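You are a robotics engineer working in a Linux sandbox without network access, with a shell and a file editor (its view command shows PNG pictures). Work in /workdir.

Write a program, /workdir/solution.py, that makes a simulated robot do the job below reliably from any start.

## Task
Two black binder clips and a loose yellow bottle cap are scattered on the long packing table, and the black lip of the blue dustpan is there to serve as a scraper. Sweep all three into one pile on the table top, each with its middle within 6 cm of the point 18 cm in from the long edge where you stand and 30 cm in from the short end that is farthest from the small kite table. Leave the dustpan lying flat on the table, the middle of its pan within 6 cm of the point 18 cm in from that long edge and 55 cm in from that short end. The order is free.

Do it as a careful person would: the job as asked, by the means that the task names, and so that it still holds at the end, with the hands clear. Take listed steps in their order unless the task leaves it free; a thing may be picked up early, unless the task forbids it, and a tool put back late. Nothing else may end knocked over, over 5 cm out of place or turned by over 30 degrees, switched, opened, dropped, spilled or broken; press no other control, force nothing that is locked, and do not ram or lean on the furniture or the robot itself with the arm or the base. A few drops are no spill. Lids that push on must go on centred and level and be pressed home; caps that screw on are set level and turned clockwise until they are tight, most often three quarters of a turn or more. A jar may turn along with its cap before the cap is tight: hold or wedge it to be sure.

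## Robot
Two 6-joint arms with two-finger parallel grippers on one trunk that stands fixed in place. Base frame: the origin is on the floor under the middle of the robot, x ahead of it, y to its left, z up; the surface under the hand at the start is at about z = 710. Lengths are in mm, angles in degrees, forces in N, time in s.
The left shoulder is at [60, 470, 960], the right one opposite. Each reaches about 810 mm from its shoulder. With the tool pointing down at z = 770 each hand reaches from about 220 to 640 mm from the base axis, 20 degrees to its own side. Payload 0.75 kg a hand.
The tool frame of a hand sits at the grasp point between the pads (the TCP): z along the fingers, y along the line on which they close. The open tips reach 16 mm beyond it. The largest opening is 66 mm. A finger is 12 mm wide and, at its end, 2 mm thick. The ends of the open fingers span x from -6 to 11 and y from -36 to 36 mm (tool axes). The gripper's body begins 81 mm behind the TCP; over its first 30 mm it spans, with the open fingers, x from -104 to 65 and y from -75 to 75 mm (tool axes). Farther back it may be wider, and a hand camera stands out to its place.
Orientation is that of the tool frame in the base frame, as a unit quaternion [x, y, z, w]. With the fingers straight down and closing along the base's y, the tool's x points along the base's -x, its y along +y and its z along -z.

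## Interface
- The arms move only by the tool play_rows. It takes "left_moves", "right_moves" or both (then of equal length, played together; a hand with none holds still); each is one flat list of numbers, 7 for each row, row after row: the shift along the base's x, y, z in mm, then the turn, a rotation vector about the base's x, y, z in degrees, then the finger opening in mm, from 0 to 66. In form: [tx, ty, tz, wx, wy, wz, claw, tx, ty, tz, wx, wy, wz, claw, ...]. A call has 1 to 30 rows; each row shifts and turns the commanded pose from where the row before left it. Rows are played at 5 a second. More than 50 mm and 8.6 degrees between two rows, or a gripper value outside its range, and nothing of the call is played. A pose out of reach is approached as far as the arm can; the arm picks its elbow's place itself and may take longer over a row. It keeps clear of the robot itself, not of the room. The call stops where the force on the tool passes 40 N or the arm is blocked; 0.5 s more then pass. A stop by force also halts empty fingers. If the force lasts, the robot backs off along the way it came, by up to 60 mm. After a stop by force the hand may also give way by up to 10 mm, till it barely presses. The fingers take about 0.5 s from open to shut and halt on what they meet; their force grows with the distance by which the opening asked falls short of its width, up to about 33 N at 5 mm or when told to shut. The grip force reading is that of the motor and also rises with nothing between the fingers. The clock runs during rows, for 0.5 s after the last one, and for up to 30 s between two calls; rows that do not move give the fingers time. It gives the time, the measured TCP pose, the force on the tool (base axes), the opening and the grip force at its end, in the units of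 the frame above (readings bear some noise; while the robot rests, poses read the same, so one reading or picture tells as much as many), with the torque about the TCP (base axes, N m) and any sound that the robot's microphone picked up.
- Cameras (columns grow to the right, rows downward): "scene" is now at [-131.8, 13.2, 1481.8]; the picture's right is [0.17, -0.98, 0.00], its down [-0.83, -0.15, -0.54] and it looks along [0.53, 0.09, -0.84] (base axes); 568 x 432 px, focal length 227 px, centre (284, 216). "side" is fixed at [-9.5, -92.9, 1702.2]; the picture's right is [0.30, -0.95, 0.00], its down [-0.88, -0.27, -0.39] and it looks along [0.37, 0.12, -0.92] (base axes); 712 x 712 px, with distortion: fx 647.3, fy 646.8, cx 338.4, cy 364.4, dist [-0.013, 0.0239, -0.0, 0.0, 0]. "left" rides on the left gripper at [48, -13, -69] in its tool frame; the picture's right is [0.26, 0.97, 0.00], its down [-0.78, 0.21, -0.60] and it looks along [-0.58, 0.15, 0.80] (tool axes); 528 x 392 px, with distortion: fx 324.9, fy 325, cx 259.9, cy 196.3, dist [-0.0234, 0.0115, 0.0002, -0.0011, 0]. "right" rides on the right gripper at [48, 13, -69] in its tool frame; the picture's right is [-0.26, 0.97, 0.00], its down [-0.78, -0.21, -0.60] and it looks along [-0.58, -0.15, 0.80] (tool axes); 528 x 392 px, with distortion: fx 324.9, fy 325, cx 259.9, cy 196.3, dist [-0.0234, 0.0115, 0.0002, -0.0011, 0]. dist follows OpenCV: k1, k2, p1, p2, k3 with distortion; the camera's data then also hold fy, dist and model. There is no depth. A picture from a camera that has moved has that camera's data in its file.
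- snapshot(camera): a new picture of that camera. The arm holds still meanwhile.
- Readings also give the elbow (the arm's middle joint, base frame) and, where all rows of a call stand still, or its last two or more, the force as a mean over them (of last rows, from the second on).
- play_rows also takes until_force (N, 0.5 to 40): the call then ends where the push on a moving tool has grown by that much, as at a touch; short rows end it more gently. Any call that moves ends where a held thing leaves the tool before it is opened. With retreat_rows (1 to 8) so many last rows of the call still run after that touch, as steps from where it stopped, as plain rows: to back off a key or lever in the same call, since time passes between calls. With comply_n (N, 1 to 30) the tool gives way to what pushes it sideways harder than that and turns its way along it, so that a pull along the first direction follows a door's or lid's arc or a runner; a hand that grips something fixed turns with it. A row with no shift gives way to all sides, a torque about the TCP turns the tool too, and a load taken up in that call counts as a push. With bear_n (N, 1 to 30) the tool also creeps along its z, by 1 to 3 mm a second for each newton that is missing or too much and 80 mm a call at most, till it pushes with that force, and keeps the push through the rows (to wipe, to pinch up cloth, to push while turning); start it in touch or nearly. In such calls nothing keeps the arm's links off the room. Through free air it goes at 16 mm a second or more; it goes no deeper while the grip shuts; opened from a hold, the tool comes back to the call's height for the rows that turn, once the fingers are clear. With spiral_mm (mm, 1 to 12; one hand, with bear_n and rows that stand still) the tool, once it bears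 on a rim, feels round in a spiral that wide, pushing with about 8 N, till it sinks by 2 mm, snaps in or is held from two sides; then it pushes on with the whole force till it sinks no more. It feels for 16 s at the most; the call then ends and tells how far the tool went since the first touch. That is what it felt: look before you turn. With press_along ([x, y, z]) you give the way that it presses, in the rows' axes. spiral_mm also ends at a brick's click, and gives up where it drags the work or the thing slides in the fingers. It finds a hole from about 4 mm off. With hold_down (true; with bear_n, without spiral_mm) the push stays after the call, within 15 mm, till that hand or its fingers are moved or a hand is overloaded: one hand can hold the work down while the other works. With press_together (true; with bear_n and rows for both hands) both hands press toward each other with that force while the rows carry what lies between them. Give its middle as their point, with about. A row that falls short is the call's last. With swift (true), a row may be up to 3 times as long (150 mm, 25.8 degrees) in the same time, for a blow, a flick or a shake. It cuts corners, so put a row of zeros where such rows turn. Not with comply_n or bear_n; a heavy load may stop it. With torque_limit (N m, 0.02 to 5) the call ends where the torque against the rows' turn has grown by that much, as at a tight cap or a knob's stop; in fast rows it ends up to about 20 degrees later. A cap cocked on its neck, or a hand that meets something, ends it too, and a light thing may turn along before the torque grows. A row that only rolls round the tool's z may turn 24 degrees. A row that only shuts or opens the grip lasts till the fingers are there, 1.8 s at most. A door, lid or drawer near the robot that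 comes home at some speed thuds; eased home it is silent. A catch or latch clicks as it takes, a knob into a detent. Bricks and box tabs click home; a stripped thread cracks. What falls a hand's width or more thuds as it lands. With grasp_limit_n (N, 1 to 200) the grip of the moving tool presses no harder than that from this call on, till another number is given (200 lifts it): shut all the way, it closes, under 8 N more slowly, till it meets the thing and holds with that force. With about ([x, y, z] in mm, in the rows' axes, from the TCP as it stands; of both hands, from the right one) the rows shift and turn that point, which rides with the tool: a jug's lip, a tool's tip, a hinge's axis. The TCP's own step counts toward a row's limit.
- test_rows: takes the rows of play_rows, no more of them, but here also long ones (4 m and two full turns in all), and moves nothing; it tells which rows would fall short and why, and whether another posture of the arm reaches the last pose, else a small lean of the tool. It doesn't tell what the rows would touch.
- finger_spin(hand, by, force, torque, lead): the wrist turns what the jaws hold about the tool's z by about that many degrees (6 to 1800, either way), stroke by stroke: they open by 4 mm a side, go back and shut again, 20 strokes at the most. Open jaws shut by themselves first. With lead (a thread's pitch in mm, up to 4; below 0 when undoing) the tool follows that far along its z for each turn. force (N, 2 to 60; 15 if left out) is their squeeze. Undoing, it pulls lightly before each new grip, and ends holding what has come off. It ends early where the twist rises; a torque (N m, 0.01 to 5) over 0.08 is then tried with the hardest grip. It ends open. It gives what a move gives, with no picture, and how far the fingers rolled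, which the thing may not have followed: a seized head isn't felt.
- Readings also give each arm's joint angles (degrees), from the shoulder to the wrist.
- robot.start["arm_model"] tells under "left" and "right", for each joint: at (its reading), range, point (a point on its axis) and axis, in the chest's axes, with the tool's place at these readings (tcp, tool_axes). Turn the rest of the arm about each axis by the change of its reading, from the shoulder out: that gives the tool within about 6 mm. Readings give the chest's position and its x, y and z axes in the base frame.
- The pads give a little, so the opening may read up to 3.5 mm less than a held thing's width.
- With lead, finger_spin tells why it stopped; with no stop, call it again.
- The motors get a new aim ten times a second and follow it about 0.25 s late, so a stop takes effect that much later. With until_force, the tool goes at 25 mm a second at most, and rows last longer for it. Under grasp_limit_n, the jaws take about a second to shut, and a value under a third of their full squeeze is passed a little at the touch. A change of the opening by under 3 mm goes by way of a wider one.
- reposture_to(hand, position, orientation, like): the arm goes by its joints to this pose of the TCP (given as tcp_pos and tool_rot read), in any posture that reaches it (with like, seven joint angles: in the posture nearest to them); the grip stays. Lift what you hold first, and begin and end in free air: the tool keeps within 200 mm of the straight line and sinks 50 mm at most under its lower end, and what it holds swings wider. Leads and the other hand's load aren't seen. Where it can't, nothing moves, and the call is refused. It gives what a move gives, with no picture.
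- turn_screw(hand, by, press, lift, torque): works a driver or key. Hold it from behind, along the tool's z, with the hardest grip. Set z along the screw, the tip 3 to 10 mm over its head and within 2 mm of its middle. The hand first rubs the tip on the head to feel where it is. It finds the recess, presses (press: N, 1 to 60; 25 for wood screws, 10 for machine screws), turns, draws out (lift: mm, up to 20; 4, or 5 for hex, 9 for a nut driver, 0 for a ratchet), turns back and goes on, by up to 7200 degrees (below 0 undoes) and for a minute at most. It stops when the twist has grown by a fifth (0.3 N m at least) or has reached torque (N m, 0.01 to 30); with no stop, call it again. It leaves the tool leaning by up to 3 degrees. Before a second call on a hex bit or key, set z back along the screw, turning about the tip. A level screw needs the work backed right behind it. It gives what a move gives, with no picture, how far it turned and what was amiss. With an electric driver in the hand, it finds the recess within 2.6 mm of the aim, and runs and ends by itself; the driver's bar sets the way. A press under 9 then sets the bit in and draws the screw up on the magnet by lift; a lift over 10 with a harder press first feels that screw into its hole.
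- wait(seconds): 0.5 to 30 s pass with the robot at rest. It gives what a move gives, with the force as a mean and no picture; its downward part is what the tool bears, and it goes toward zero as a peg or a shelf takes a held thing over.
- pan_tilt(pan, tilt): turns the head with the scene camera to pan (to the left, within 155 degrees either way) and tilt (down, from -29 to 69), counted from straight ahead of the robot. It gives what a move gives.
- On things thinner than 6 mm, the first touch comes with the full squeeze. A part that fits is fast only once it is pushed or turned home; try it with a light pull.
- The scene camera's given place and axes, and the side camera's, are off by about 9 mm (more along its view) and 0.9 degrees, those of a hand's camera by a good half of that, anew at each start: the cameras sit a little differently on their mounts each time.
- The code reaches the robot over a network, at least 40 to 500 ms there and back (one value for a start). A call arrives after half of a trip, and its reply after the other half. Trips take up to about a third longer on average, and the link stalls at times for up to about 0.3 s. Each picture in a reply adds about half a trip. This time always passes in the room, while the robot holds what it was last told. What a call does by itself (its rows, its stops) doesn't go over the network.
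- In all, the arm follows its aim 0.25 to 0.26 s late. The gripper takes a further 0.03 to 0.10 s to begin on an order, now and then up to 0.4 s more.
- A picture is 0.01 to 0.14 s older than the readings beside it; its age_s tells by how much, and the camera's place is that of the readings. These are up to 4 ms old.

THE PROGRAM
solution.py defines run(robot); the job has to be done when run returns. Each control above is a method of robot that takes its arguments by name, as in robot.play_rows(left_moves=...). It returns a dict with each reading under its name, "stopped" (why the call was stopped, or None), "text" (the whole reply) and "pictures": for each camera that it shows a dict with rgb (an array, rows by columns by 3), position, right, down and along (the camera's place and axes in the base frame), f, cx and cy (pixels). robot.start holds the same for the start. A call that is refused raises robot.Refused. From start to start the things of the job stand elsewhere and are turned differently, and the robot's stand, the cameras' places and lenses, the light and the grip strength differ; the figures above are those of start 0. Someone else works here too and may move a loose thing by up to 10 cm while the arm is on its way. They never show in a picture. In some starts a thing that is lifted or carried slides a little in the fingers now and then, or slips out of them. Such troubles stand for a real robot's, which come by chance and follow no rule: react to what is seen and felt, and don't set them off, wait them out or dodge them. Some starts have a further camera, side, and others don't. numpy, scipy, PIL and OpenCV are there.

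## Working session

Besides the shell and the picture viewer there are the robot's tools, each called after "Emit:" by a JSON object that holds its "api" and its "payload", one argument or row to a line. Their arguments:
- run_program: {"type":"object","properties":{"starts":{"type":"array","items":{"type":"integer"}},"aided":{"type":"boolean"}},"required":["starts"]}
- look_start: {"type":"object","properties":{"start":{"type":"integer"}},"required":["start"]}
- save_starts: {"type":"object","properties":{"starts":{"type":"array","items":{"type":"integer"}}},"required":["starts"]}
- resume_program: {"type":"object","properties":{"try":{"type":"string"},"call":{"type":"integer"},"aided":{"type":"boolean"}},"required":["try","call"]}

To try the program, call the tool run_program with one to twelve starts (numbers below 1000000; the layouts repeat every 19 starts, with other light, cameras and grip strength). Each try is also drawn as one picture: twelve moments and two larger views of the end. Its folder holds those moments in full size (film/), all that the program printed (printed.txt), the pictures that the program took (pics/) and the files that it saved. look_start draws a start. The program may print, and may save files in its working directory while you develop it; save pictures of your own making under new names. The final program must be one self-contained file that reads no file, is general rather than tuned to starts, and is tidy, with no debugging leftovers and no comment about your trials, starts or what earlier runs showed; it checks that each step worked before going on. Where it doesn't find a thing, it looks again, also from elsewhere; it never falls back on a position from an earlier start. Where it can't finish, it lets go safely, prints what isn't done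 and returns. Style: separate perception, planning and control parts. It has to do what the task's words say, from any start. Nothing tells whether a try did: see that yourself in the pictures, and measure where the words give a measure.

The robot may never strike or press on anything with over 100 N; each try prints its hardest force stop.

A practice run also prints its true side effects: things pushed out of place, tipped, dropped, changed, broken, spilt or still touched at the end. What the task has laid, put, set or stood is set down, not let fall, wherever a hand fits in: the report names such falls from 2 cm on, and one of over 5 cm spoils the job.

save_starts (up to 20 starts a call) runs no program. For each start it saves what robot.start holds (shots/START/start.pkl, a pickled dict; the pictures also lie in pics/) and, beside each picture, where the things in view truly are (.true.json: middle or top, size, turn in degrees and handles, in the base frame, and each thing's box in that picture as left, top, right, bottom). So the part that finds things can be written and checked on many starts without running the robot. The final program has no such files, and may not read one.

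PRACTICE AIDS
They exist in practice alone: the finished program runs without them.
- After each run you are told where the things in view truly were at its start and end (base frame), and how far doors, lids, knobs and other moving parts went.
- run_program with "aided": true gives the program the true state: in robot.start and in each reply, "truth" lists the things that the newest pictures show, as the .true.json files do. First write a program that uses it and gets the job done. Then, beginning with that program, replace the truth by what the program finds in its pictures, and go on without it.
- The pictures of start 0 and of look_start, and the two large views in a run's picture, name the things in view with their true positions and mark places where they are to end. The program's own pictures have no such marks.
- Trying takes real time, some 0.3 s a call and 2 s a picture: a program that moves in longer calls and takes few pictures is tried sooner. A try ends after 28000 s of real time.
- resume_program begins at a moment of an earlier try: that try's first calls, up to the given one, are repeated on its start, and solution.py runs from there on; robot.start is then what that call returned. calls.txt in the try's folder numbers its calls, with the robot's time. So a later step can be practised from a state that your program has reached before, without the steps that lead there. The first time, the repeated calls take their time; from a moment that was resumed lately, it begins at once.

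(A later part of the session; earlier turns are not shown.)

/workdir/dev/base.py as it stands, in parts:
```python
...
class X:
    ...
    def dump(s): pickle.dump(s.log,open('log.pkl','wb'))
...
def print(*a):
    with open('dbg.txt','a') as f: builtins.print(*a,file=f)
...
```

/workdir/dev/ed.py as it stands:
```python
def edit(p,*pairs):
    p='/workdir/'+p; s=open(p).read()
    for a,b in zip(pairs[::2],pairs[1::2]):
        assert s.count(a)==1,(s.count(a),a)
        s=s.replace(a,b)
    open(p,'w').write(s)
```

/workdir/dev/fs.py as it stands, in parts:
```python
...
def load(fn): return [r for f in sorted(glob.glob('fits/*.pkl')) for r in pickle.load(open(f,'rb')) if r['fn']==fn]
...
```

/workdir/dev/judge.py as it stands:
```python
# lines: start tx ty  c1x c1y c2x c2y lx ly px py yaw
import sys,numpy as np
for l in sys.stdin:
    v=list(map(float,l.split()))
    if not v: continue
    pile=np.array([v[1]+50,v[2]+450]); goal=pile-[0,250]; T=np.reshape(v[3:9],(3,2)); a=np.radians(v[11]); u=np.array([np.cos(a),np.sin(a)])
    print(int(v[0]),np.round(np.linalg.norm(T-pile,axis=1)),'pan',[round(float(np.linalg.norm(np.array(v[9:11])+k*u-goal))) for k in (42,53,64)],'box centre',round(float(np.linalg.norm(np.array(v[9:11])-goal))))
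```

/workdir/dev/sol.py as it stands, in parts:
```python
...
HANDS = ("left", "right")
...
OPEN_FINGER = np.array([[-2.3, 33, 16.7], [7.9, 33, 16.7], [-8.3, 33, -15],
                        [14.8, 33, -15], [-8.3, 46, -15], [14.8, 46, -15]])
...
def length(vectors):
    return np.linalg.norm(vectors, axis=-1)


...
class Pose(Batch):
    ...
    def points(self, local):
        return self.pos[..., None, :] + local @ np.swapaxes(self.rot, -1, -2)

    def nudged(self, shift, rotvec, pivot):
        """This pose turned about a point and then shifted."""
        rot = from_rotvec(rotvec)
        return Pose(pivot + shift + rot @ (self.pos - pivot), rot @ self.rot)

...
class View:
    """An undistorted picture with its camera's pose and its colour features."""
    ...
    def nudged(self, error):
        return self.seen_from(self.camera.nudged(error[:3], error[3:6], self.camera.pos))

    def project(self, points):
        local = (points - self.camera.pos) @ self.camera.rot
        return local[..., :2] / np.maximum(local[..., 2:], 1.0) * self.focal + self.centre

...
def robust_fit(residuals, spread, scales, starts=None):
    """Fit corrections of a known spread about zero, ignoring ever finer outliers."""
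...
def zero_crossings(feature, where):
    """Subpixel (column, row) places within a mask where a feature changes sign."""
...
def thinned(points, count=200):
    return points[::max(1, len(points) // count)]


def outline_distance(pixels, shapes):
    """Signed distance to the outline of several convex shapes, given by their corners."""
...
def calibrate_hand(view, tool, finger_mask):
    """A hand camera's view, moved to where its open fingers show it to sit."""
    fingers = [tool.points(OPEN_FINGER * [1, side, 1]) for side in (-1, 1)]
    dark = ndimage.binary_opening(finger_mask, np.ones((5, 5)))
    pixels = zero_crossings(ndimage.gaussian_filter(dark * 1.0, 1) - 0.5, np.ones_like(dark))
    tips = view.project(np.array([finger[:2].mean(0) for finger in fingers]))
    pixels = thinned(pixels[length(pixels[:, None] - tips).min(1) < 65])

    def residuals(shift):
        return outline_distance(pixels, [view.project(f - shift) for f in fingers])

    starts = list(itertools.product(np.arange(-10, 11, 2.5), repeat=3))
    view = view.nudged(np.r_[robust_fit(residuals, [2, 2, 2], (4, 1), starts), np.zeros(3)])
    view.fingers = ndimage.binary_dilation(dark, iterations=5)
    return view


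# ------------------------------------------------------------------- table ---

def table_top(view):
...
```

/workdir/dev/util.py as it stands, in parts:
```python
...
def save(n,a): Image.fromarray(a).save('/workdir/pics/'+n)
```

```bash
cd /workdir/dev && python3 judge.py <<'E'
380017 250 -310 315 161 331 123 286 126 321 -56 -103
380001 300 -410 341 66 401 43 356 9 354 -164 -75
380004 300 -360 367 118 357 66 330 76 349 -107 -75
380016 300 -360 339 102 367 87 334 61 413 -162 180
380002 350 -410 358 47 414 54 396 23 386 -145 -61
380007 300 -360 350 111 357 85 321 95 418 -161 180
380000 350 -310 377 159 415 126 384 118 382 -69 -61
380010 300 -360 354 120 353 91 329 72 346 -116 -76
380012 350 -310 406 174 421 121 376 128 385 -69 -61
380005 350 -310 392 175 406 135 381 116 385 -73 -62
380008 350 -360 426 91 393 67 365 77 379 -113 -62
380011 350 -360 423 118 424 71 380 85 391 -123 -62
E
python3 clear.py '026*'; grep -v '^ *[0-9]* *[0-9.]*     [lr] ' ../runs/026_start380010/dbg.txt | cut -c1-200 | head -220
```

```text
380017 [26. 35. 20.] pan [17, 9, 11] box centre 58
380001 [28. 51. 32.] pan [16, 18, 26] box centre 46
380004 [33. 25. 24.] pan [16, 13, 18] box centre 53
380016 [16. 17. 33.] pan [21, 10, 2] box centre 63
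380002 [43. 20. 17.] pan [29, 22, 19] box centre 66
380007 [21.  9. 29.] pan [26, 15, 4] box centre 68
380000 [30. 21. 27.] pan [5, 9, 20] box centre 45
380010 [30.  3. 28.] pan [7, 12, 21] box centre 44
380012 [35. 28. 27.] pan [7, 12, 22] box centre 44
380005 [36.  8. 31.] pan [5, 14, 25] box centre 40
380008 [26. 24. 37.] pan [10, 4, 13] box centre 51
380011 [36. 31. 21.] pan [11, 19, 29] box centre 38
1 026_start380001 [(2, 84, 11), (26, 83, 31), (33, 96, 0)] (42, 68)
2 026_start380002 [(12, 62, 8), (16, 13, 1), (17, 14, 0)] (46, 74)
5 026_start380005 [(12, 45, 9), (30, 57, 14), (32, 44, 32)] (54, 80)
7 026_start380007 [(7, 23, 1), (13, 51, 13), (16, 24, 1)] (54, 11)
8 026_start380008 [(10, 82, 36), (12, 81, 32), (26, 60, 9)] (51, 50)
10 026_start380010 [(13, 413, 13), (15, 426, 1), (24, 412, 33)] (52, 443)
16 026_start380016 [(2, 89, 12), (12, 55, 16), (12, 117, 12)] (48, 13)
17 026_start380017 [(1, 41, 14), (17, 20, 2), (17, 21, 2)] (51, 17)
  5   8.9 TABLE pile (355.1,88.7) yaw 0.11
  6   8.9 SEEN cap(271,-20):137 clip(461,-31):160 clip(377,177):90
  6   8.9 PICK right lean 8 slide 35 pan lip (323,-411) yaw -93.1
  9  19.3   over (4.7,-11.4,-29.6) (2.5,1.8,3.5)
 16  29.6   hold (-14.3,23.5,-6.2) (0.1,2.1,-1.6) hinge 63.9
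 16  29.6 SEEN cap(271,-20):137 clip(461,-32):160 clip(377,177):90
 16  29.6 LAY right lip (356,-311) yaw -90 lean 8 slide (0)
 18  32.2   hold (-4.0,-7.5,5.0) (0.0,1.1,0.4) hinge 74.7
 25  46.7 SEEN cap(271,-20):137 clip(461,-31):160 clip(377,177):90
 25  46.7 PICK right lean 8 slide 0 pan lip (371,-326) yaw -89.5
 28  54.5   over (4.7,-12.5,-29.1) (2.6,2.2,3.6)
 35  64.4   hold (-15.7,20.5,-5.0) (-0.0,0.9,-1.3) hinge 65.2
 35  64.4 SEEN cap(271,-20):137 clip(461,-31):160 clip(377,177):90
 35  64.4 LAY right lip (356,-311) yaw -90 lean 8 slide (0)
 37  67.0   hold (-6.5,-7.0,3.0) (0.0,1.0,-0.1) hinge 74.7
 44  81.6 SEEN cap(271,-20):137 clip(461,-31):160 clip(377,177):90
 44  81.6 PICK right lean 8 slide 0 pan lip (372,-324) yaw -89.7
 47  89.5   over (4.2,-12.3,-30.0) (2.5,2.3,3.6)
 54  99.4   hold (-10.7,14.7,-6.8) (-0.0,-0.5,0.0) hinge 58.0
 54  99.4 SEEN cap(271,-20):137 clip(461,-31):160 clip(378,177):90
 54  99.4 LAY right lip (356,-311) yaw -90 lean 8 slide (0)
 56 101.8   hold (-4.6,-3.2,2.3) (-0.0,1.1,-0.0) hinge 61.8
 63 116.5 SEEN cap(271,-20):137 clip(461,-31):160 clip(377,177):90
 63 116.5 PICK right lean 8 slide 0 pan lip (363,-318) yaw -90.3
 66 124.2   over (4.7,-12.3,-29.6) (2.6,2.3,3.9)
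 73 134.0   hold (-15.1,21.4,-6.8) (0.0,1.0,-0.6) hinge 67.3
 73 134.0 SEEN cap(271,-20):137 clip(461,-31):160 clip(377,177):90
 73 134.0 LAY right lip (356,-311) yaw -90 lean 8 slide (0)
 75 136.6   hold (-6.2,-7.5,5.5) (-0.0,0.7,-1.1) hinge 77.1
 77 142.0 PRINT Trying again: the right arm stopped: stopped in row 8 (right hand): the held thing left the tool; the commanded pose is now the measured one
 81 150.7 SEEN cap(271,-20):137 clip(461,-31):160 clip(377,177):90
 81 150.7 PICK right lean 8 slide 0 pan lip (368,-323) yaw -91.8
 84 158.5   over (4.3,-12.4,-29.3) (2.6,2.2,3.5)
 91 168.6   hold (-11.9,15.1,-5.8) (-0.0,-1.0,0.1) hinge 58.2
 91 168.6 SEEN cap(271,-20):137 clip(461,-31):160 clip(377,177):90
 91 168.6 LAY right lip (356,-311) yaw -90 lean 8 slide (0)
 93 170.8   hold (-5.6,-2.6,3.6) (0.0,1.4,0.1) hinge 62.6
100 185.4 SEEN cap(271,-20):137 clip(461,-31):160 clip(377,177):90
100 185.4 PICK right lean 8 slide 0 pan lip (364,-322) yaw -90.2
103 193.2   over (4.6,-11.8,-30.1) (2.6,2.2,3.8)
110 203.1   hold (-15.1,21.3,-4.8) (0.0,1.3,-1.0) hinge 67.2
110 203.1 SEEN cap(271,-20):137 clip(461,-31):160 clip(377,177):90
110 203.1 LAY right lip (356,-311) yaw -90 lean 8 slide (0)
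112 205.8   hold (-6.4,-8.7,5.2) (-0.0,0.3,-0.4) hinge 75.0
119 220.7 SEEN cap(271,-20):137 clip(461,-31):160 clip(377,177):91
119 220.7 PICK right lean 8 slide 0 pan lip (367,-322) yaw -90.1
122 228.5   over (3.7,-12.5,-28.9) (2.6,2.1,3.3)
129 238.2   hold (-12.8,17.3,-5.4) (-0.0,-0.7,-0.0) hinge 61.0
129 238.2 SEEN cap(271,-20):137 clip(461,-31):160 clip(377,177):90
129 238.2 LAY right lip (356,-311) yaw -90 lean 8 slide (0)
131 240.7   hold (-5.5,-3.6,2.9) (0.0,1.5,-0.0) hinge 67.4
138 255.2 SEEN cap(271,-20):137 clip(461,-31):160 clip(377,177):90
138 255.2 PICK right lean 8 slide 0 pan lip (365,-320) yaw -90.4
141 263.0   over (3.2,-12.7,-30.4) (2.4,2.5,3.1)
148 272.8   hold (-13.9,21.6,-6.0) (0.0,0.7,0.0) hinge 66.9
148 272.8 SEEN cap(271,-20):137 clip(461,-31):160 clip(377,177):90
148 272.8 LAY right lip (356,-311) yaw -90 lean 8 slide (0)
150 275.5   hold (-5.5,-8.1,5.2) (-0.0,0.4,-0.5) hinge 75.1
157 290.0 SEEN cap(271,-20):137 clip(461,-31):160 clip(377,177):90
157 290.0 PICK right lean 8 slide 0 pan lip (366,-323) yaw -90.0
160 297.9   over (3.5,-12.2,-28.8) (2.7,2.1,3.2)
167 307.8   hold (-11.3,15.3,-6.0) (-0.0,-0.4,0.3) hinge 57.8
167 307.8 SEEN cap(271,-20):137 clip(461,-31):160 clip(378,177):90
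167 307.8 LAY right lip (356,-311) yaw -90 lean 8 slide (0)
169 310.3   hold (-6.2,-1.3,5.5) (0.0,1.8,-0.1) hinge 64.3
176 324.9 SEEN cap(271,-20):137 clip(461,-31):160 clip(377,177):90
176 324.9 PICK right lean 8 slide 0 pan lip (364,-324) yaw -90.6
179 332.7   over (4.8,-12.4,-29.9) (2.5,2.4,3.2)
186 342.5   hold (-12.7,16.0,-5.6) (-0.0,-0.6,0.2) hinge 60.3
186 342.5 SEEN cap(271,-20):137 clip(461,-32):160 clip(378,177):91
186 342.5 LAY right lip (356,-311) yaw -90 lean 8 slide (0)
188 345.0   hold (-6.2,-2.0,4.9) (0.0,2.0,-0.3) hinge 67.6
195 359.7 SEEN cap(271,-20):137 clip(461,-31):160 clip(377,177):91
195 359.7 PICK right lean 8 slide 0 pan lip (364,-326) yaw -90.2
198 367.6   over (2.4,-14.1,-30.6) (2.3,2.6,3.1)
205 377.4   hold (-12.9,24.1,-4.8) (0.0,0.6,0.5) hinge 66.9
205 377.4 SEEN cap(271,-20):137 clip(461,-32):160 clip(377,177):91
205 377.4 LAY right lip (356,-311) yaw -90 lean 8 slide (0)
207 380.1   hold (-6.3,-7.4,5.1) (-0.0,0.9,-1.1) hinge 77.6
209 385.1 PRINT Trying again: the right arm stopped: stopped in row 8 (right hand): the held thing left the tool; the commanded pose is now the measured one
213 393.9 SEEN cap(271,-20):137 clip(461,-31):160 clip(378,177):91
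213 393.9 PICK right lean 8 slide 0 pan lip (367,-328) yaw -91.4
216 401.6   over (4.4,-12.6,-30.7) (2.4,2.6,3.2)
223 411.5   hold (-14.9,21.6,-4.2) (0.0,1.1,0.1) hinge 66.6
223 411.5 SEEN cap(271,-20):137 clip(461,-31):160 clip(377,177):90
223 411.5 LAY right lip (356,-311) yaw -90 lean 8 slide (0)
225 414.2   hold (-6.4,-8.3,5.2) (-0.0,0.5,-0.6) hinge 73.9
232 428.7 SEEN cap(271,-20):137 clip(461,-31):160 clip(377,177):90
232 428.7 PICK right lean 8 slide 0 pan lip (366,-323) yaw -90.5
235 436.5   over (3.2,-12.6,-30.2) (2.5,2.5,3.1)
242 446.3   hold (-13.8,21.9,-4.8) (0.0,0.9,-0.2) hinge 67.0
242 446.3 SEEN cap(271,-20):137 clip(461,-31):160 clip(378,177):91
242 446.3 LAY right lip (356,-311) yaw -90 lean 8 slide (0)
244 449.1   hold (-6.2,-7.9,4.6) (-0.0,0.5,-0.5) hinge 75.5
247 454.9 PRINT Trying again: the dustpan left the fingers
251 463.8 SEEN cap(271,-20):137 clip(377,177):90 clip(471,-28):164
251 463.8 PICK right lean 8 slide 0 pan lip (379,-321) yaw -95.4
254 471.9   over (3.6,-13.1,-31.0) (2.5,2.5,3.8)
261 481.7   hold (-11.4,21.4,-4.7) (-0.1,-0.7,-0.7) hinge 66.8
261 481.7 SEEN cap(271,-20):137 clip(461,-32):160 clip(377,177):90
261 481.7 LAY right lip (356,-311) yaw -90 lean 8 slide (0)
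263 484.3   hold (-9.0,-7.0,4.7) (0.0,1.9,-0.4) hinge 75.7
270 498.7 SEEN cap(271,-20):137 clip(461,-31):160 clip(377,177):91
270 498.7 PICK right lean 8 slide 0 pan lip (366,-323) yaw -90.6
273 506.3   over (2.9,-12.4,-30.0) (2.4,2.2,3.1)
280 516.2   hold (-13.5,21.9,-5.4) (0.0,0.7,-0.2) hinge 66.9
280 516.2 SEEN cap(271,-20):137 clip(461,-31):160 clip(378,177):91
280 516.2 LAY right lip (356,-311) yaw -90 lean 8 slide (0)
282 518.9   hold (-6.1,-8.1,5.0) (0.0,0.9,-0.7) hinge 76.4
285 524.8 PRINT Trying again: the right arm stopped: stopped in row 1 (right hand): the held thing left the tool; the commanded pose is now the measured one
289 533.5 SEEN cap(271,-20):137 clip(461,-31):160 clip(377,177):90
289 533.5 PICK right lean 8 slide 0 pan lip (370,-322) yaw -91.0
292 541.4   over (4.3,-13.1,-31.0) (2.3,2.6,3.4)
298 550.6 PRINT Trying again: the right arm stopped: stopped in row 14 (right hand): the held thing left the tool; the commanded pose is now the measured one
302 559.1 SEEN cap(271,-20):137 clip(461,-31):160 clip(377,177):90
302 559.1 PICK right lean 8 slide 0 pan lip (365,-327) yaw -85.3
305 566.7   over (6.1,-11.1,-31.0) (2.2,2.5,3.3)
312 576.5   hold (-18.6,20.5,-2.7) (-0.1,1.6,-0.3) hinge 68.0
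312 576.5 SEEN cap(271,-20):137 clip(461,-31):160 clip(377,177):90
312 576.5 LAY right lip (356,-311) yaw -90 lean 8 slide (0)
314 578.9   hold (-5.4,-10.0,3.9) (-0.0,-0.1,-0.2) hinge 75.4
321 593.4 SEEN cap(272,-21):137 clip(461,-31):160 clip(377,177):91
321 593.4 PICK right lean 8 slide 0 pan lip (369,-323) yaw -90.2
324 600.9   over (4.9,-12.4,-30.7) (2.3,2.6,3.4)
331 610.5   hold (-15.4,22.4,-4.5) (0.0,0.5,-0.1) hinge 67.7
331 610.5 SEEN cap(271,-20):137 clip(461,-32):160 clip(377,177):90
331 610.5 LAY right lip (356,-311) yaw -90 lean 8 slide (0)
333 613.0   hold (-6.3,-8.8,5.4) (-0.0,0.7,-0.5) hinge 75.4
336 619.2 PRINT Trying again: the right arm stopped: stopped in row 1 (right hand): the held thing left the tool; the commanded pose is now the measured one
340 628.2 SEEN cap(271,-20):137 clip(461,-31):160 clip(377,177):90
340 628.2 PICK right lean 8 slide 0 pan lip (365,-321) yaw -88.7
343 635.7   over (5.2,-11.9,-29.7) (2.4,2.3,3.7)
350 645.3   hold (-14.5,19.4,-5.4) (-0.0,0.5,-0.8) hinge 64.0
350 645.3 SEEN cap(271,-20):137 clip(461,-31):160 clip(378,177):91
350 645.3 LAY right lip (356,-311) yaw -90 lean 8 slide (0)
352 647.6   hold (-5.6,-7.6,3.1) (0.0,0.5,0.1) hinge 70.4
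359 661.9 SEEN cap(271,-20):137 clip(461,-31):160 clip(377,177):90
359 661.9 PICK right lean 8 slide 0 pan lip (361,-322) yaw -90.9
362 669.4   over (2.3,-12.6,-30.3) (2.5,2.5,2.7)
369 679.0   hold (-13.2,22.2,-5.1) (0.0,1.0,0.3) hinge 66.8
369 679.0 SEEN cap(271,-20):137 clip(461,-31):160 clip(377,177):90
369 679.0 LAY right lip (356,-311) yaw -90 lean 8 slide (0)
371 681.5   hold (-5.6,-7.0,5.1) (0.0,0.6,-0.7) hinge 77.9
373 686.5 PRINT Trying again: the right arm stopped: stopped in row 8 (right hand): the held thing left the tool; the commanded pose is now the measured one
377 695.2 SEEN cap(271,-20):137 clip(461,-31):160 clip(377,177):90
377 695.2 PICK right lean 8 slide 0 pan lip (369,-327) yaw -91.8
380 702.6   over (4.2,-12.5,-30.4) (2.5,2.3,3.5)
387 712.3   hold (-10.7,13.6,-0.2) (0.0,0.8,2.3) hinge 74.1
387 712.3 SEEN cap(271,-20):137 clip(461,-31):160 clip(377,177):90
387 712.3 LAY right lip (356,-311) yaw -90 lean 8 slide (0)
389 714.9   hold (-9.2,-2.6,-1.5) (-0.0,0.9,-4.0) hinge 81.5
392 720.9 PRINT Trying again: the right arm stopped: stopped in row 1 (right hand): the held thing left the tool; the commanded pose is now the measured one
396 730.0 SEEN cap(271,-20):137 clip(461,-31):160 clip(377,177):90
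396 730.0 PICK left lean 24 slide 0 pan lip (367,-320) yaw -85.4
399 734.4   over (-3.4,1.4,-0.6) (0.7,-2.4,-4.4)
406 743.5   hold (-5.4,-1.3,8.2) (0.1,-1.6,2.1) hinge 41.8
408 746.5   hold (1.0,-0.9,-4.5) (-0.7,0.3,-0.2) hinge 42.2
408 746.5 SEEN cap(271,-20):138 clip(462,-31):160 clip(377,177):90
408 746.5 SWEEP left drag (265,-85)->(347,21) yaw -127 pitch 31 skew 0 bank 0 score 147 exp (344,75) (462,-31) (377,177)
410 751.0   hold (3.8,2.4,-3.0) (0.5,0.7,-1.0) hinge 39.5
417 761.4   hold (0.1,-0.4,0.7) (0.0,0.0,0.1) hinge 39.6
419 763.4   hold (-2.7,-0.5,0.8) (-0.8,-1.0,-1.1) hinge 39.2
419 763.4 SEEN cap(344,75):18 clip(468,-28):162 clip(378,177):91
419 763.4 SWEEP left drag (527,-87)->(382,59) yaw -66 pitch 31 skew -21 bank 0 score 134 exp (338,85) (379,83) (378,177)
421 766.6   hold (-5.0,-1.3,5.7) (0.3,-0.8,1.9) hinge 42.3
428 777.2   hold (3.8,-2.8,-1.8) (0.1,-0.3,-1.4) hinge 42.5
430 779.0   hold (-4.6,2.9,0.0) (0.0,-0.0,0.2) hinge 41.8
430 779.0 SEEN cap(336,76):22 clip(365,84):10 clip(377,176):90
430 779.0 SWEEP left push (450,218)->(421,106) yaw -104 pitch 47 skew 0 bank 5 score 85 exp (336,76) (365,84) (360,108)
432 781.3   hold (0.5,2.8,-2.4) (0.1,0.2,-0.7) hinge 38.9
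439 790.2   hold (6.3,1.7,1.4) (0.8,3.5,0.5) hinge 33.5
439 790.2 SEEN cap(332,71):29 clip(361,81):9 clip(366,113):26
439 790.2 LAY left lip (386,-275) yaw -75 lean 24 slide (0)
441 793.8   hold (-6.0,-2.6,3.2) (0.3,-1.0,1.1) hinge 39.5
448 804.7 SEEN cap(332,72):29 clip(361,81):10 clip(366,113):26
448 804.7 PRINT The clips and the cap are in the pile, and the dustpan lies at its place.
448 804.7 END  pan middle (1,-3)
```

View /workdir/runs/026_start380010/film.png

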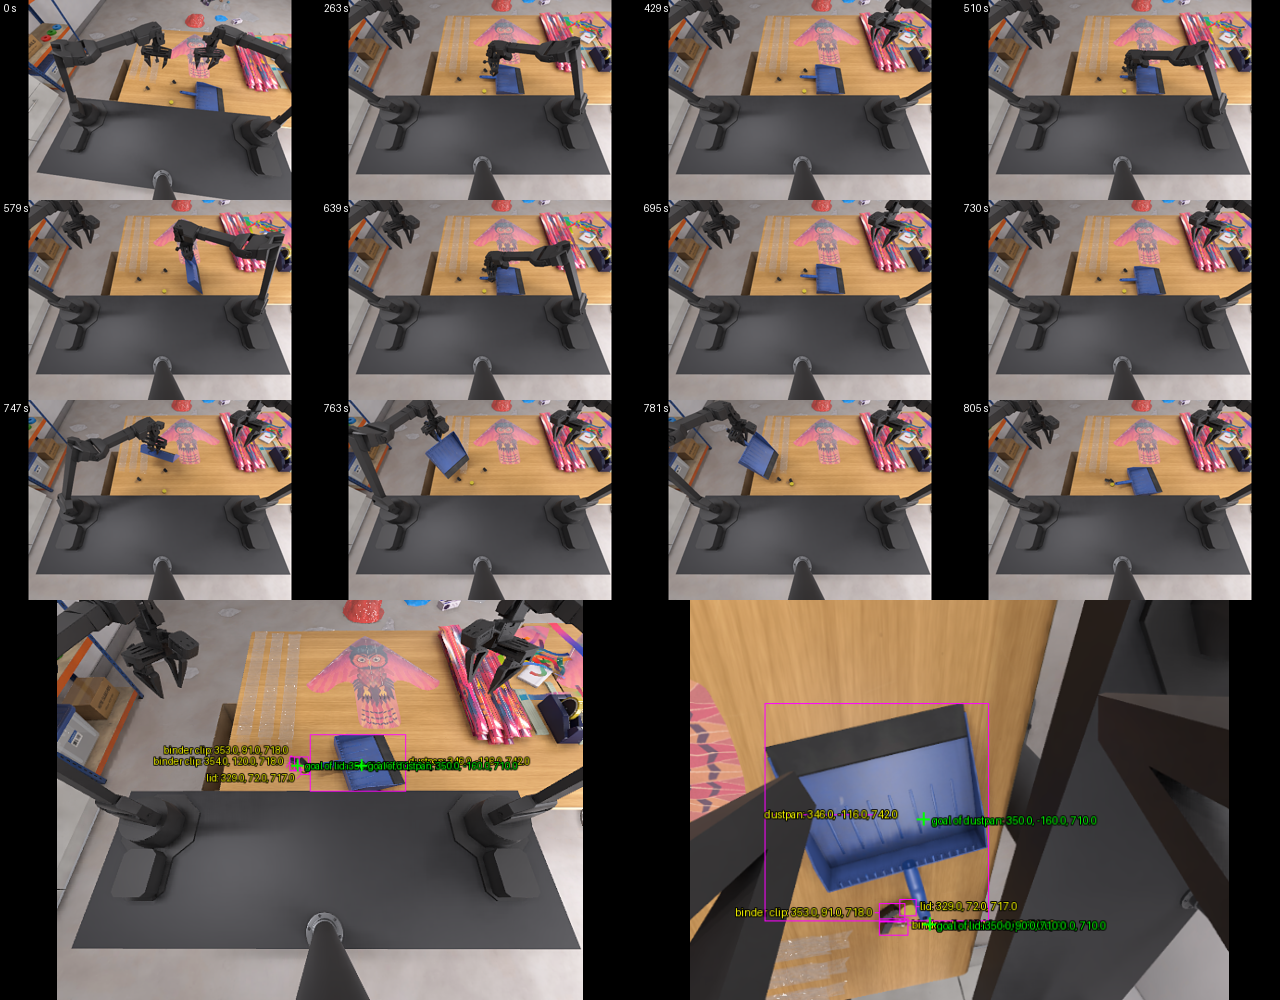

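```bash
cd /workdir && ls runs/026_start380010 runs/026_start380010/pics | head -40; cat dev/wrap.py; cat dev/util.py; cat dev/ov.py; sed -n 1,40p runs/026_start380010/dbg.txt | cut -c1-220
```

```text
runs/026_start380010:
calls.txt
dbg.txt
film
film.png
log.pkl
pics
printed.txt
solution.py

runs/026_start380010/pics:
000_left.json
000_left.png
000_right.json
000_right.png
000_scene.json
000_scene.png
000_side.json
000_side.png
005_scene.json
005_scene.png
006_left.json
006_left.png
007_scene.json
007_scene.png
010_scene.json
010_scene.png
011_right.json
011_right.png
014_scene.json
014_scene.png
019_scene.json
019_scene.png
021_scene.json
021_scene.png
030_scene.json
030_scene.png
033_scene.json
033_scene.png
034_right.json


# ---- development logger ----
import pickle, time, traceback
def _dev():
    global run
    np.set_printoptions(suppress=True, linewidth=200)
    st = dict(T={}, clock=0, n=0, job=None, log=[], depth=0)
    def P(*a):
        with open('dbg.txt', 'a') as f: print('%3d %5.1f' % (st['n'], st['clock']), *a, file=f)
    def I(v): return '(' + ','.join('%d' % round(x) for x in np.ravel(v)) + ')'
    def F(v): return '(' + ','.join('%.1f' % x for x in np.ravel(v)) + ')'
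    def truepan():
        t = st['T'].get('dustpan')
        if not t: return None
        t = t[0]; c = np.array(t['centre']); hd = np.array(t['handles'][0])
        B = np.array([[a, b, d] for a in (-171.5, 171.5) for b in (-122.5, 122.5) for d in (-32, 32)])
        Rm = lambda v: turn('z', v[0]) @ turn('y', v[1]) @ turn('x', v[2])
        def f(v):
            R = Rm(v); z = (B @ R.T)[:, 2]
            return np.r_[R @ [-118.5, 0, 17] + c - hd, (np.degrees(np.arccos(np.clip(R[2, 2], -1, 1))) - t['tilt']) * 1.4, np.ptp(z) - np.diff(t['foot_top_z']), wrap(v[0] - t['yaw']) * 1.4]
        v = min([least_squares(f, [t['yaw'], t['tilt'], s], max_nfev=15) for s in (-3, 3)], key=lambda r: r.cost).x
        return Pose(c + Rm(v) @ [171.5, 0, -32], Rm(v))
    def objs(): return ' '.join(n[0] + I(t['centre'][:2]) + ('^%d' % t['tilt'] if t.get('tilt', 0) > 8 else '') + ('z%d' % t['centre'][2] if abs(t['centre'][2] - 718) > 4 else '') for n in ('lid', 'binder clip') for t in st['T'].get(n, []))
    class Proxy:
        def __init__(s, r): s.r = r; s.start = r.start; s.Refused = r.Refused
        def __getattr__(s, name):
            def call(**kw):
                l = getattr(s.r, name)(**kw); st['n'] += 1; st['clock'] = l.get('clock', st['clock'])
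                if l.get('truth'):
                    T = {}
                    for t in l['truth']: T.setdefault(t['name'], []).append(t)
                    st['T'].update(T)
                j = st['job']
                st['log'].append((name, kw, l, None if j is None or j.holder is None else (j.holder.hand, j.hinge, j.held_pan().pos, j.held_pan().rot)))
                if name == 'play_rows':
                    h = list(kw)[0].split('_')[0]; pan = truepan(); a = j.rig.arms[h]; j.rig.readings = l
                    if j.holder is a or l['stopped']:
                        out = ['   ', h[0], len(kw[h + '_moves']) // 7, 'tcp' + I(l[h + '_tcp_pos']), 'op%.0f' % l[h + '_opening'], 'F%d' % length(l[h + '_force'])]
                        if pan is not None:
                            rel = pan.rot.T @ a.tool.rot @ TOOL_DOWN
                            out += ['lip' + I(pan.pos[:2]), 'z' + I(pan.points(np.array([[0, 122, 0], [0, -122, 0]]))[:, 2] - 710), 'y%d p%d' % (pan.yaw, -np.degrees(np.arcsin(pan.rot[2, 0]))), 'rel' + I(to_rotvec(rel)), 'g' + I((a.reading().pos - pan.pos) @ pan.rot)]
                            o = objs()
                            if o != st.get('o'): out.append(o); st['o'] = o
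                        P(*out, *(['STOP', l['stopped']] if l['stopped'] else []))
                    for w in ('reach', 'short', 'thud', 'clear of', 'sound'):
                        if w in l['text']: P('    TEXT', l['text'][max(0, l['text'].index(w) - 80):l['text'].index(w) + 120].replace('\n', ' | ')); break
                return l
            return call
    def hook(owner, name, before=None, after=None):
        f = owner[name] if isinstance(owner, dict) else getattr(owner, name)
        def g(*a, **k):
            if before: P(before(*a, **k))
            r = f(*a, **k)
            if after: P(after(r, *a, **k))
            return r
        owner.__setitem__(name, g) if isinstance(owner, dict) else setattr(owner, name, g)
    G = globals()
    import builtins
    def pr(*a, **k):
        builtins.print(*a, **k)
        if not k: P('PRINT', *a)
    G['print'] = pr
    hook(Job, 'sweep', lambda j, s: 'SWEEP %s %s %s->%s yaw %d pitch %d skew %d bank %d score %d exp %s' % (j.holder.hand, 'drag' if s.drawn else 'push', I(s.start), I(s.lip_at(s.travel)), wrap(s.front + 180 * s.drawn), s.pitch, round(s.front - s.course), s.bank, s.score, ' '.join(I(s.meeting(t)[0]) for t in j.world.litter)))
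    hook(Job, 'lay_down', lambda j, r, *a, **k: 'LAY %s lip %s yaw %d lean %d slide %s' % (j.holder.hand, I(r.lip), r.yaw, r.lean, I(r.slide)))
    hook(Job, 'pick_up', lambda j, a, r: 'PICK %s lean %d slide %d pan lip %s yaw %.1f' % (a.hand, r.lean, r.slide, I(j.pan.pos[:2]), j.pan.yaw) + (' true %s %.1f' % (I(truepan().pos[:2]), truepan().yaw) if truepan() else ''))
    hook(Job, 'pull_out', lambda j, a, g, e: 'PULL %s %s->%s rel %s pan lip %s yaw %.1f' % (a.hand, I(g.pos), I(e.pos), I(to_rotvec(j.pan.rot.T @ g.rot @ TOOL_DOWN)), I(j.pan.pos[:2]), j.pan.yaw))
    hook(Job, 'survey', after=lambda r, j: 'TABLE pile %s yaw %.2f' % (F(j.world.pile), j.world.table.yaw))
    hook(Job, 'search', after=lambda r, j, *a, **k: 'SEEN ' + ' '.join('%s%s:%d' % (t.kind, I(t.xy), length(t.xy - j.world.pile)) for t in r))
    hook(G, 'held_pan_error', after=lambda r, *a: '  hold ' + ('None' if r is None else '%s %s hinge %.1f' % (F(r[0]), F(r[1]), st['job'].hinge + r[2])))
    hook(G, 'tool_over_pan', after=lambda r, v, t, p: '  over ' + ('None' if r is None else '%s %s' % (F(r.pos - t.pos), F(to_rotvec(r.rot @ t.rot.T)))))
    init = Job.__init__
    def init2(j, r): init(j, r); st['job'] = j
    Job.__init__ = init2
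    run0 = run
    def run(robot):
        try: run0(Proxy(robot))
        except Exception: P(traceback.format_exc()); raise
        finally:
            j = st['job']
            P('END', objs(), *(['pan middle', I(j.pan.point(PAN_MIDDLE)[:2] - j.world.pan_goal)] if j and j.pan and j.world else []))
            pickle.dump([('start', {}, robot.start, None)] + st['log'], open('log.pkl', 'wb'))
_dev()
import pickle,json,numpy as np,cv2
from PIL import Image
def load(s): return pickle.load(open(f'/workdir/shots/{s}/start.pkl','rb'))
def truth(s,c='scene'): return json.load(open(f'/workdir/shots/{s}/pics/000_{c}.true.json'))['things']
def KD(p):
    return np.array([[p['f'],0,p['cx']],[0,p.get('fy',p['f']),p['cy']],[0,0,1.]]), np.array(p.get('dist',np.zeros(5)),float)
def Rof(p): return np.array([p['right'],p['down'],p['along']],float)
def proj(p,X):
    K,D=KD(p); X=np.asarray(X,float); Y=(X.reshape(-1,3)-p['position'])@Rof(p).T
    z=np.maximum(Y[:,2],1e-3);x=Y[:,0]/z;y=Y[:,1]/z;r2=x*x+y*y
    k=1+D[0]*r2+D[1]*r2*r2
    xd=x*k+2*D[2]*x*y+D[3]*(r2+2*x*x); yd=y*k+D[2]*(r2+2*y*y)+2*D[3]*x*y
    return np.stack([K[0,0]*xd+K[0,2],K[1,1]*yd+K[1,2]],-1).reshape(X.shape[:-1]+(2,))
def ray(p,uv):
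    K,D=KD(p); n=cv2.undistortPoints(np.asarray(uv,float).reshape(-1,1,2),K,D).reshape(-1,2)
    return np.c_[n,np.ones(len(n))]@Rof(p)
def onplane(p,uv,z):
    r=ray(p,uv); return p['position']+r*((z-p['position'][2])/r[:,2])[:,None]
def ortho(p,x0,x1,y0,y1,res,z=710):
    xs=np.arange(x1,x0,-res); ys=np.arange(y1,y0,-res)
    X,Y=np.meshgrid(xs,ys,indexing='ij')
    uv=proj(p,np.stack([X,Y,np.full(X.shape,z)],-1)).astype(np.float32)
    return cv2.remap(p['rgb'],uv[...,0],uv[...,1],cv2.INTER_CUBIC)
def tri(obs):
    A=np.zeros((3,3));b=np.zeros(3)
    for p,uv in obs:
        r=ray(p,[uv])[0];r/=np.linalg.norm(r);M=np.eye(3)-np.outer(r,r);A+=M;b+=M@p['position']
    return np.linalg.solve(A,b)
def save(n,a): Image.fromarray(a).save('/workdir/pics/'+n)
from util import *
from base import *
log=pickle.load(open('/workdir/runs/002_start5/log.pkl','rb'))
out=[]
for tag,l in log:
    if tag in('snap_left_a','snap_right_200','snap_right_80','snap_right_0'):
        c=tag.split('_')[1]; p=l['pictures'][c]; im=cv2.resize(p['rgb'],None,fx=1.7,fy=1.7,interpolation=cv2.INTER_CUBIC)
        print(tag,[ (t['name'],t.get('box')) for t in things(l)])
        P=lambda X:((proj(p,X)+.5)*1.7-.5).round().astype(np.int32)
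        for t in things(l):
            if t['name']=='dustpan':
                R=Rz(t['yaw']);o=np.array(t['centre'][:2]+[710.])
                for pl in ([(171.5,122.5,0),(171.5,-122.5,0),(-41.5,-122.5,0),(-41.5,122.5,0)],[(-41.5,122.5,60),(-41.5,-122.5,60)],[(-171.5,0,50),(-41.5,0,49)],[(136.5,122.5,0),(136.5,-122.5,0)]):
                    cv2.polylines(im,[P(np.array(pl)@R.T+o)],True,(0,255,0),1)
            elif 'centre' in t: cv2.circle(im,tuple(P(np.array([t['centre']]))[0].tolist()),4,(255,0,0),1)
        cv2.polylines(im,[P(np.array([[220,y,710] for y in range(-500,300,50)]))],False,(255,0,0),1)
        out.append(im)
save('a.png',np.vstack([np.hstack(out[:2]),np.hstack(out[2:])]))
  5   8.9 TABLE pile (355.1,88.7) yaw 0.11
  6   8.9 SEEN cap(271,-20):137 clip(461,-31):160 clip(377,177):90
  6   8.9 PICK right lean 8 slide 35 pan lip (323,-411) yaw -93.1
  9  19.3   over (4.7,-11.4,-29.6) (2.5,1.8,3.5)
 13  24.3     r 3 tcp(329,-166,780) op22 F7
 14  25.8     r 5 tcp(368,-169,804) op22 F17
 15  29.6     r 16 tcp(366,-221,972) op22 F11
 16  29.6   hold (-14.3,23.5,-6.2) (0.1,2.1,-1.6) hinge 63.9
 16  29.6 SEEN cap(271,-20):137 clip(461,-32):160 clip(377,177):90
 16  29.6 LAY right lip (356,-311) yaw -90 lean 8 slide (0)
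 17  32.2     r 3 tcp(367,-170,964) op22 F20
 18  32.2   hold (-4.0,-7.5,5.0) (0.0,1.1,0.4) hinge 74.7
 19  35.0     r 10 tcp(371,-117,872) op22 F5
 20  37.2     r 8 tcp(371,-81,788) op22 F17
 21  38.0     r 1 tcp(372,-78,780) op21 F20
 22  39.6     r 3 tcp(372,-76,780) op66 F15
 25  46.7 SEEN cap(271,-20):137 clip(461,-31):160 clip(377,177):90
 25  46.7 PICK right lean 8 slide 0 pan lip (371,-326) yaw -89.5
 28  54.5   over (4.7,-12.5,-29.1) (2.6,2.2,3.6)
 32  59.4     r 3 tcp(363,-78,780) op21 F11
 33  60.6     r 3 tcp(366,-84,802) op21 F22
 34  64.4     r 16 tcp(366,-135,972) op21 F10
 35  64.4   hold (-15.7,20.5,-5.0) (-0.0,0.9,-1.3) hinge 65.2
 35  64.4 SEEN cap(271,-20):137 clip(461,-31):160 clip(377,177):90
 35  64.4 LAY right lip (356,-311) yaw -90 lean 8 slide (0)
 36  67.0     r 3 tcp(368,-168,963) op21 F21
 37  67.0   hold (-6.5,-7.0,3.0) (0.0,1.0,-0.1) hinge 74.7
 38  69.8     r 10 tcp(371,-116,872) op21 F4
 39  72.0     r 8 tcp(373,-76,789) op21 F18
 40  72.8     r 1 tcp(374,-75,781) op21 F11
 41  74.3     r 3 tcp(374,-75,781) op66 F9
 44  81.6 SEEN cap(271,-20):137 clip(461,-31):160 clip(377,177):90
 44  81.6 PICK right lean 8 slide 0 pan lip (372,-324) yaw -89.7
 47  89.5   over (4.2,-12.3,-30.0) (2.5,2.3,3.6)
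 51  94.5     r 3 tcp(365,-78,778) op22 F10
 52  95.6     r 3 tcp(366,-81,806) op22 F16
 53  99.4     r 16 tcp(370,-133,974) op22 F11
 54  99.4   hold (-10.7,14.7,-6.8) (-0.0,-0.5,0.0) hinge 58.0
 54  99.4 SEEN cap(271,-20):137 clip(461,-31):160 clip(378,177):90
 54  99.4 LAY right lip (356,-311) yaw -90 lean 8 slide (0)
```

```bash
cd /workdir && for f in runs/02[1-6]_start*/dbg.txt; do grep ' over (' $f | sed "s#^#$(dirname $f | cut -c6-) #"; done | python3 -c "
import sys,re,numpy as np
R=[]
for l in sys.stdin:
    m=re.findall(r'\(([^)]*)\)',l); a=[float(v) for v in m[0].split(',')]; b=[float(v) for v in m[1].split(',')]
    R.append((l.split()[0],l.split()[1],a,b))
A=np.array([r[2] for r in R if '380010' not in r[0]]); print(len(A),A.mean(0),A.std(0))
for r in sorted(R,key=lambda r:-abs(r[2][2])):
    if '380010' not in r[0] and abs(r[2][2])>11: print(r)
"
```

```text
104 [-0.23269231  2.25576923 -0.76923077] [3.73359082 4.31285705 1.66964281]
```

```bash
cd /workdir/dev && cat > ov2.py <<'E'
from sol import *
import pickle,sys
from PIL import Image
L=pickle.load(open('../runs/%s/log.pkl'%sys.argv[1],'rb'))
hand=sys.argv[2]
mask=View(L[0][2]['pictures'][hand]).black
ims=[L[0][2]['pictures'][hand]['rgb'],np.dstack([mask*255]*3).astype(np.uint8)]
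for n,(name,kw,l,h) in enumerate(L):
    if name=='play_rows': last=l
    if name=='snapshot' and kw['camera']==hand:
        v=View(l['pictures'][hand]); mask=mask&v.black
        if n>=int(sys.argv[3]):
            tool=Pose(np.array(last[hand+'_tcp_pos']),Rotation.from_quat(last[hand+'_tool_rot']).as_matrix())
            v2=calibrate_hand(v,tool,mask); print(n,'cam shift (tool axes)',(v2.camera.pos-v.camera.pos)@tool.rot)
            im=l['pictures'][hand]['rgb'].copy(); m=np.dstack([mask*255]*3).astype(np.uint8)
            for vv,c in((v,(0,255,0)),(v2,(255,0,0))):
                for s in(-1,1):
                    P=vv.project(tool.points(OPEN_FINGER*[1,s,1])); H=cv2.convexHull(P.astype(np.int32))
                    for i in (im,m): cv2.polylines(i,[H],True,c,1)
            ims+=[im,m]; break
Image.fromarray(np.vstack([np.hstack(ims[:2]),np.hstack(ims[2:])])).save('../pics/ov2.png')
E
python3 ov2.py 026_start380010 right 8
```

```text
9 cam shift (tool axes) [  1.54126568 -10.144222   -10.83101439]
```

View /workdir/pics/ov2.png

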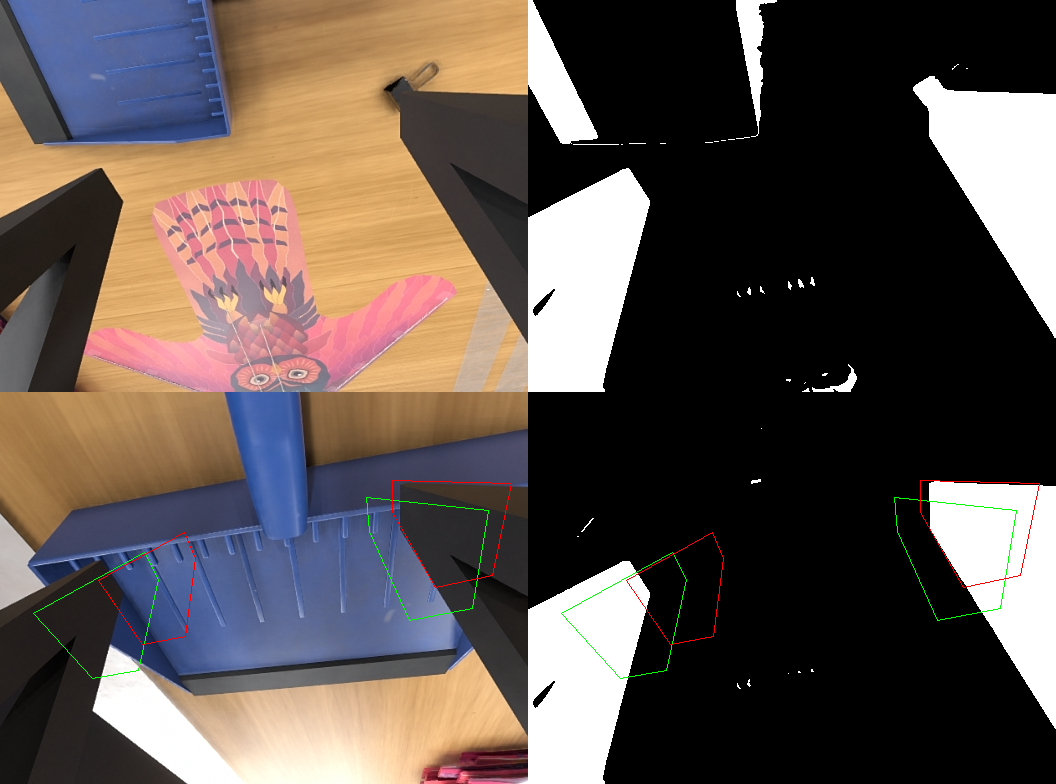

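```bash
cd /workdir/dev && cp -r ../src src_v6 && cp sol.py sol_old.py && python3 - <<'E'
from ed import edit
edit('src/10_perception.py',
"""    dark = ndimage.binary_opening(finger_mask, np.ones((5, 5)))
    pixels = zero_crossings(ndimage.gaussian_filter(dark * 1.0, 1) - 0.5, np.ones_like(dark))
    tips = view.project(np.array([finger[:2].mean(0) for finger in fingers]))
    pixels = thinned(pixels[length(pixels[:, None] - tips).min(1) < 65])

    def residuals(shift):
        return outline_distance(pixels, [view.project(f - shift) for f in fingers])

    starts = list(itertools.product(np.arange(-10, 11, 2.5), repeat=3))
    view = view.nudged(np.r_[robust_fit(residuals, [2, 2, 2], (4, 1), starts), np.zeros(3)])
""",
"""    dark = ndimage.binary_opening(finger_mask, np.ones((5, 5)))
    dark = ndimage.binary_propagation(ndimage.minimum_filter(dark, 25), mask=dark)
    pixels = zero_crossings(ndimage.gaussian_filter(dark * 1.0, 1) - 0.5, np.ones_like(dark))
    if not len(pixels):
        return view
    expected = view.project(np.array([finger[:2].mean(0) for finger in fingers]))
    tips = pixels[length(pixels[:, None] - expected).argmin(0)]
    pixels = thinned(pixels[length(pixels[:, None] - tips).min(1) < 65])

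    def residuals(shift):
        return outline_distance(pixels, [view.project(f - view.camera.rot @ shift) for f in fingers])

    across, along = np.arange(-12, 13, 3), np.arange(-24, 25, 4)
    shift = robust_fit(residuals, [3, 3, 6], (8, 3, 1), list(itertools.product(across, across, along)))
    view = view.nudged(np.r_[view.camera.rot @ shift, np.zeros(3)])
""")
E
./build.sh dev; cat > hc.py <<'E'
import sol as N, sol_old as O
from sol import *
import pickle,sys,glob,os,time
from multiprocessing import Pool
def grab(d):
    L=pickle.load(open(d+'/log.pkl','rb')); out=[]
    if len(L[0])!=4: return out
    for hand in HANDS:
        mask=View(L[0][2]['pictures'][hand]).black; last=L[0][2]; scene=None
        for n,(name,kw,l,h) in enumerate(L):
            if name=='play_rows': last=l
            if name=='snapshot' and kw['camera']==hand:
                v=View(l['pictures'][hand]); mask=mask&v.black
                if last[hand+'_tcp_pos'][2]<900:
                    out.append((d[8:],hand,n,l['pictures'][hand],last[hand+'_tcp_pos'],last[hand+'_tool_rot'],mask)); break
    return out
def one(a):
    d,hand,n,pic,p,q,mask=a; v=View(pic); tool=Pose(np.array(p),Rotation.from_quat(q).as_matrix()); r=[]
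    for M in (O,N):
        t=time.process_time(); v2=M.calibrate_hand(v,tool,mask); t=time.process_time()-t
        sh=[v2.project(tool.points(OPEN_FINGER*[1,s,1])) for s in(-1,1)]
        m=np.zeros(mask.shape,np.uint8)
        for s in sh: cv2.fillConvexPoly(m,cv2.convexHull(np.round(s).astype(np.int32)),1)
        yy,xx=np.indices(m.shape); near=np.min([np.hypot(xx-s[:2,0].mean(),yy-s[:2,1].mean()) for s in sh],0)<50
        r.append(((v2.camera.pos-v.camera.pos)@v.camera.rot,((m>0)&mask&near).sum()/(((m>0)|mask)&near).sum(),t))
    return d,hand,r
if __name__=='__main__':
    with Pool(2) as p:
        if not os.path.exists('hc.pkl'): pickle.dump(sum(p.map(grab,sorted(d for d in glob.glob('../runs/0[12]*') if os.path.exists(d+'/log.pkl'))),[]),open('hc.pkl','wb'))
        R=p.map(one,pickle.load(open('hc.pkl','rb')))
    A=np.array([r[2][1][0] for r in R]); print(len(A),'mean',A.mean(0),'sd',A.std(0),'min',A.min(0),'max',A.max(0),'time',np.mean([[x[2] for x in r[2]] for r in R],0))
    print('iou',np.percentile([r[2][1][1] for r in R],[0,1,5,50]).round(3))
    for d,h,r in R:
        if length(r[0][0]-r[1][0])>0.8 or r[1][1]<0.9 or abs(r[1][0][2])>12: print(d,h,r[0][0].round(1),round(r[0][1],2),r[1][0].round(1),round(r[1][1],2))
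E
time python3 hc.py
```

```text
285 mean [-0.0505432   0.6018418   0.63188226] sd [2.99200473 3.08438966 6.35540773] min [ -7.65267338  -8.72205368 -17.20096102] max [ 6.71201755  9.12662625 24.66161346] time [0.08324173 0.12132173]
iou [0.798 0.911 0.926 0.966]
015_start100 left [-5.   5.8 13.6] 0.93 [-4.8  4.8 14.7] 0.94
016_start1910 left [ -0.1   1.2 -15. ] 0.97 [ -0.2   1.2 -15.1] 0.97
017_start1914 right [-2.   2.9 -9.1] 0.87 [-1.9  2.7 -9. ] 0.87
018_start3802 left [-1.7  4.8 12.1] 0.98 [-1.6  4.8 12.1] 0.97
018_start3814 right [-4.4  1.4 -2.1] 0.8 [-4.3  1.4 -2.4] 0.8
020_start5704 left [-9.5  4.2 -3.9] 0.44 [ 0.7  2.6 22.5] 0.98
020_start5704 right [-4.7  2.9 13.2] 0.97 [-4.8  3.  13.3] 0.97
020_start5714 right [ -1.4  -2.6 -14.9] 0.97 [ -1.4  -2.6 -14.9] 0.97
020_start5718 right [2.5 2.3 7.3] 0.92 [2.5 1.6 8. ] 0.93
022_start7606 left [  1.2  -6.5 -13.9] 0.95 [  1.3  -6.6 -13.7] 0.95
022_start7606 right [ 3.8 -0.5  3.6] 0.92 [ 3.6 -1.8  4.9] 0.92
022_start7611 left [ 6.4  2.3 12. ] 0.95 [ 6.4  2.4 12.3] 0.96
022_start7611 right [  1.7  -0.7 -14.4] 0.95 [  1.7  -0.7 -14.5] 0.95
022_start7612 right [-1.4  3.4 16. ] 0.93 [-1.5  3.4 16.1] 0.93
024_start9514 left [-6.7  1.3  1. ] 0.93 [-6.8  1.7 -0.3] 0.92
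024_start9515 right [-5.2 -4.9 12.5] 0.94 [-5.3 -4.8 12.7] 0.95
026_start380002 left [ -0.   -0.4 -12.5] 0.98 [ -0.   -0.4 -12.6] 0.98
026_start380010 left [ -1.1  -3.4 -17.3] 0.96 [ -1.1  -3.4 -17.2] 0.96
026_start380010 right [-10.2   7.4  -8. ] 0.44 [ 1.2 -3.9 24.7] 0.97
real	0m42.532s
user	1m7.680s
sys	0m2.779s
```

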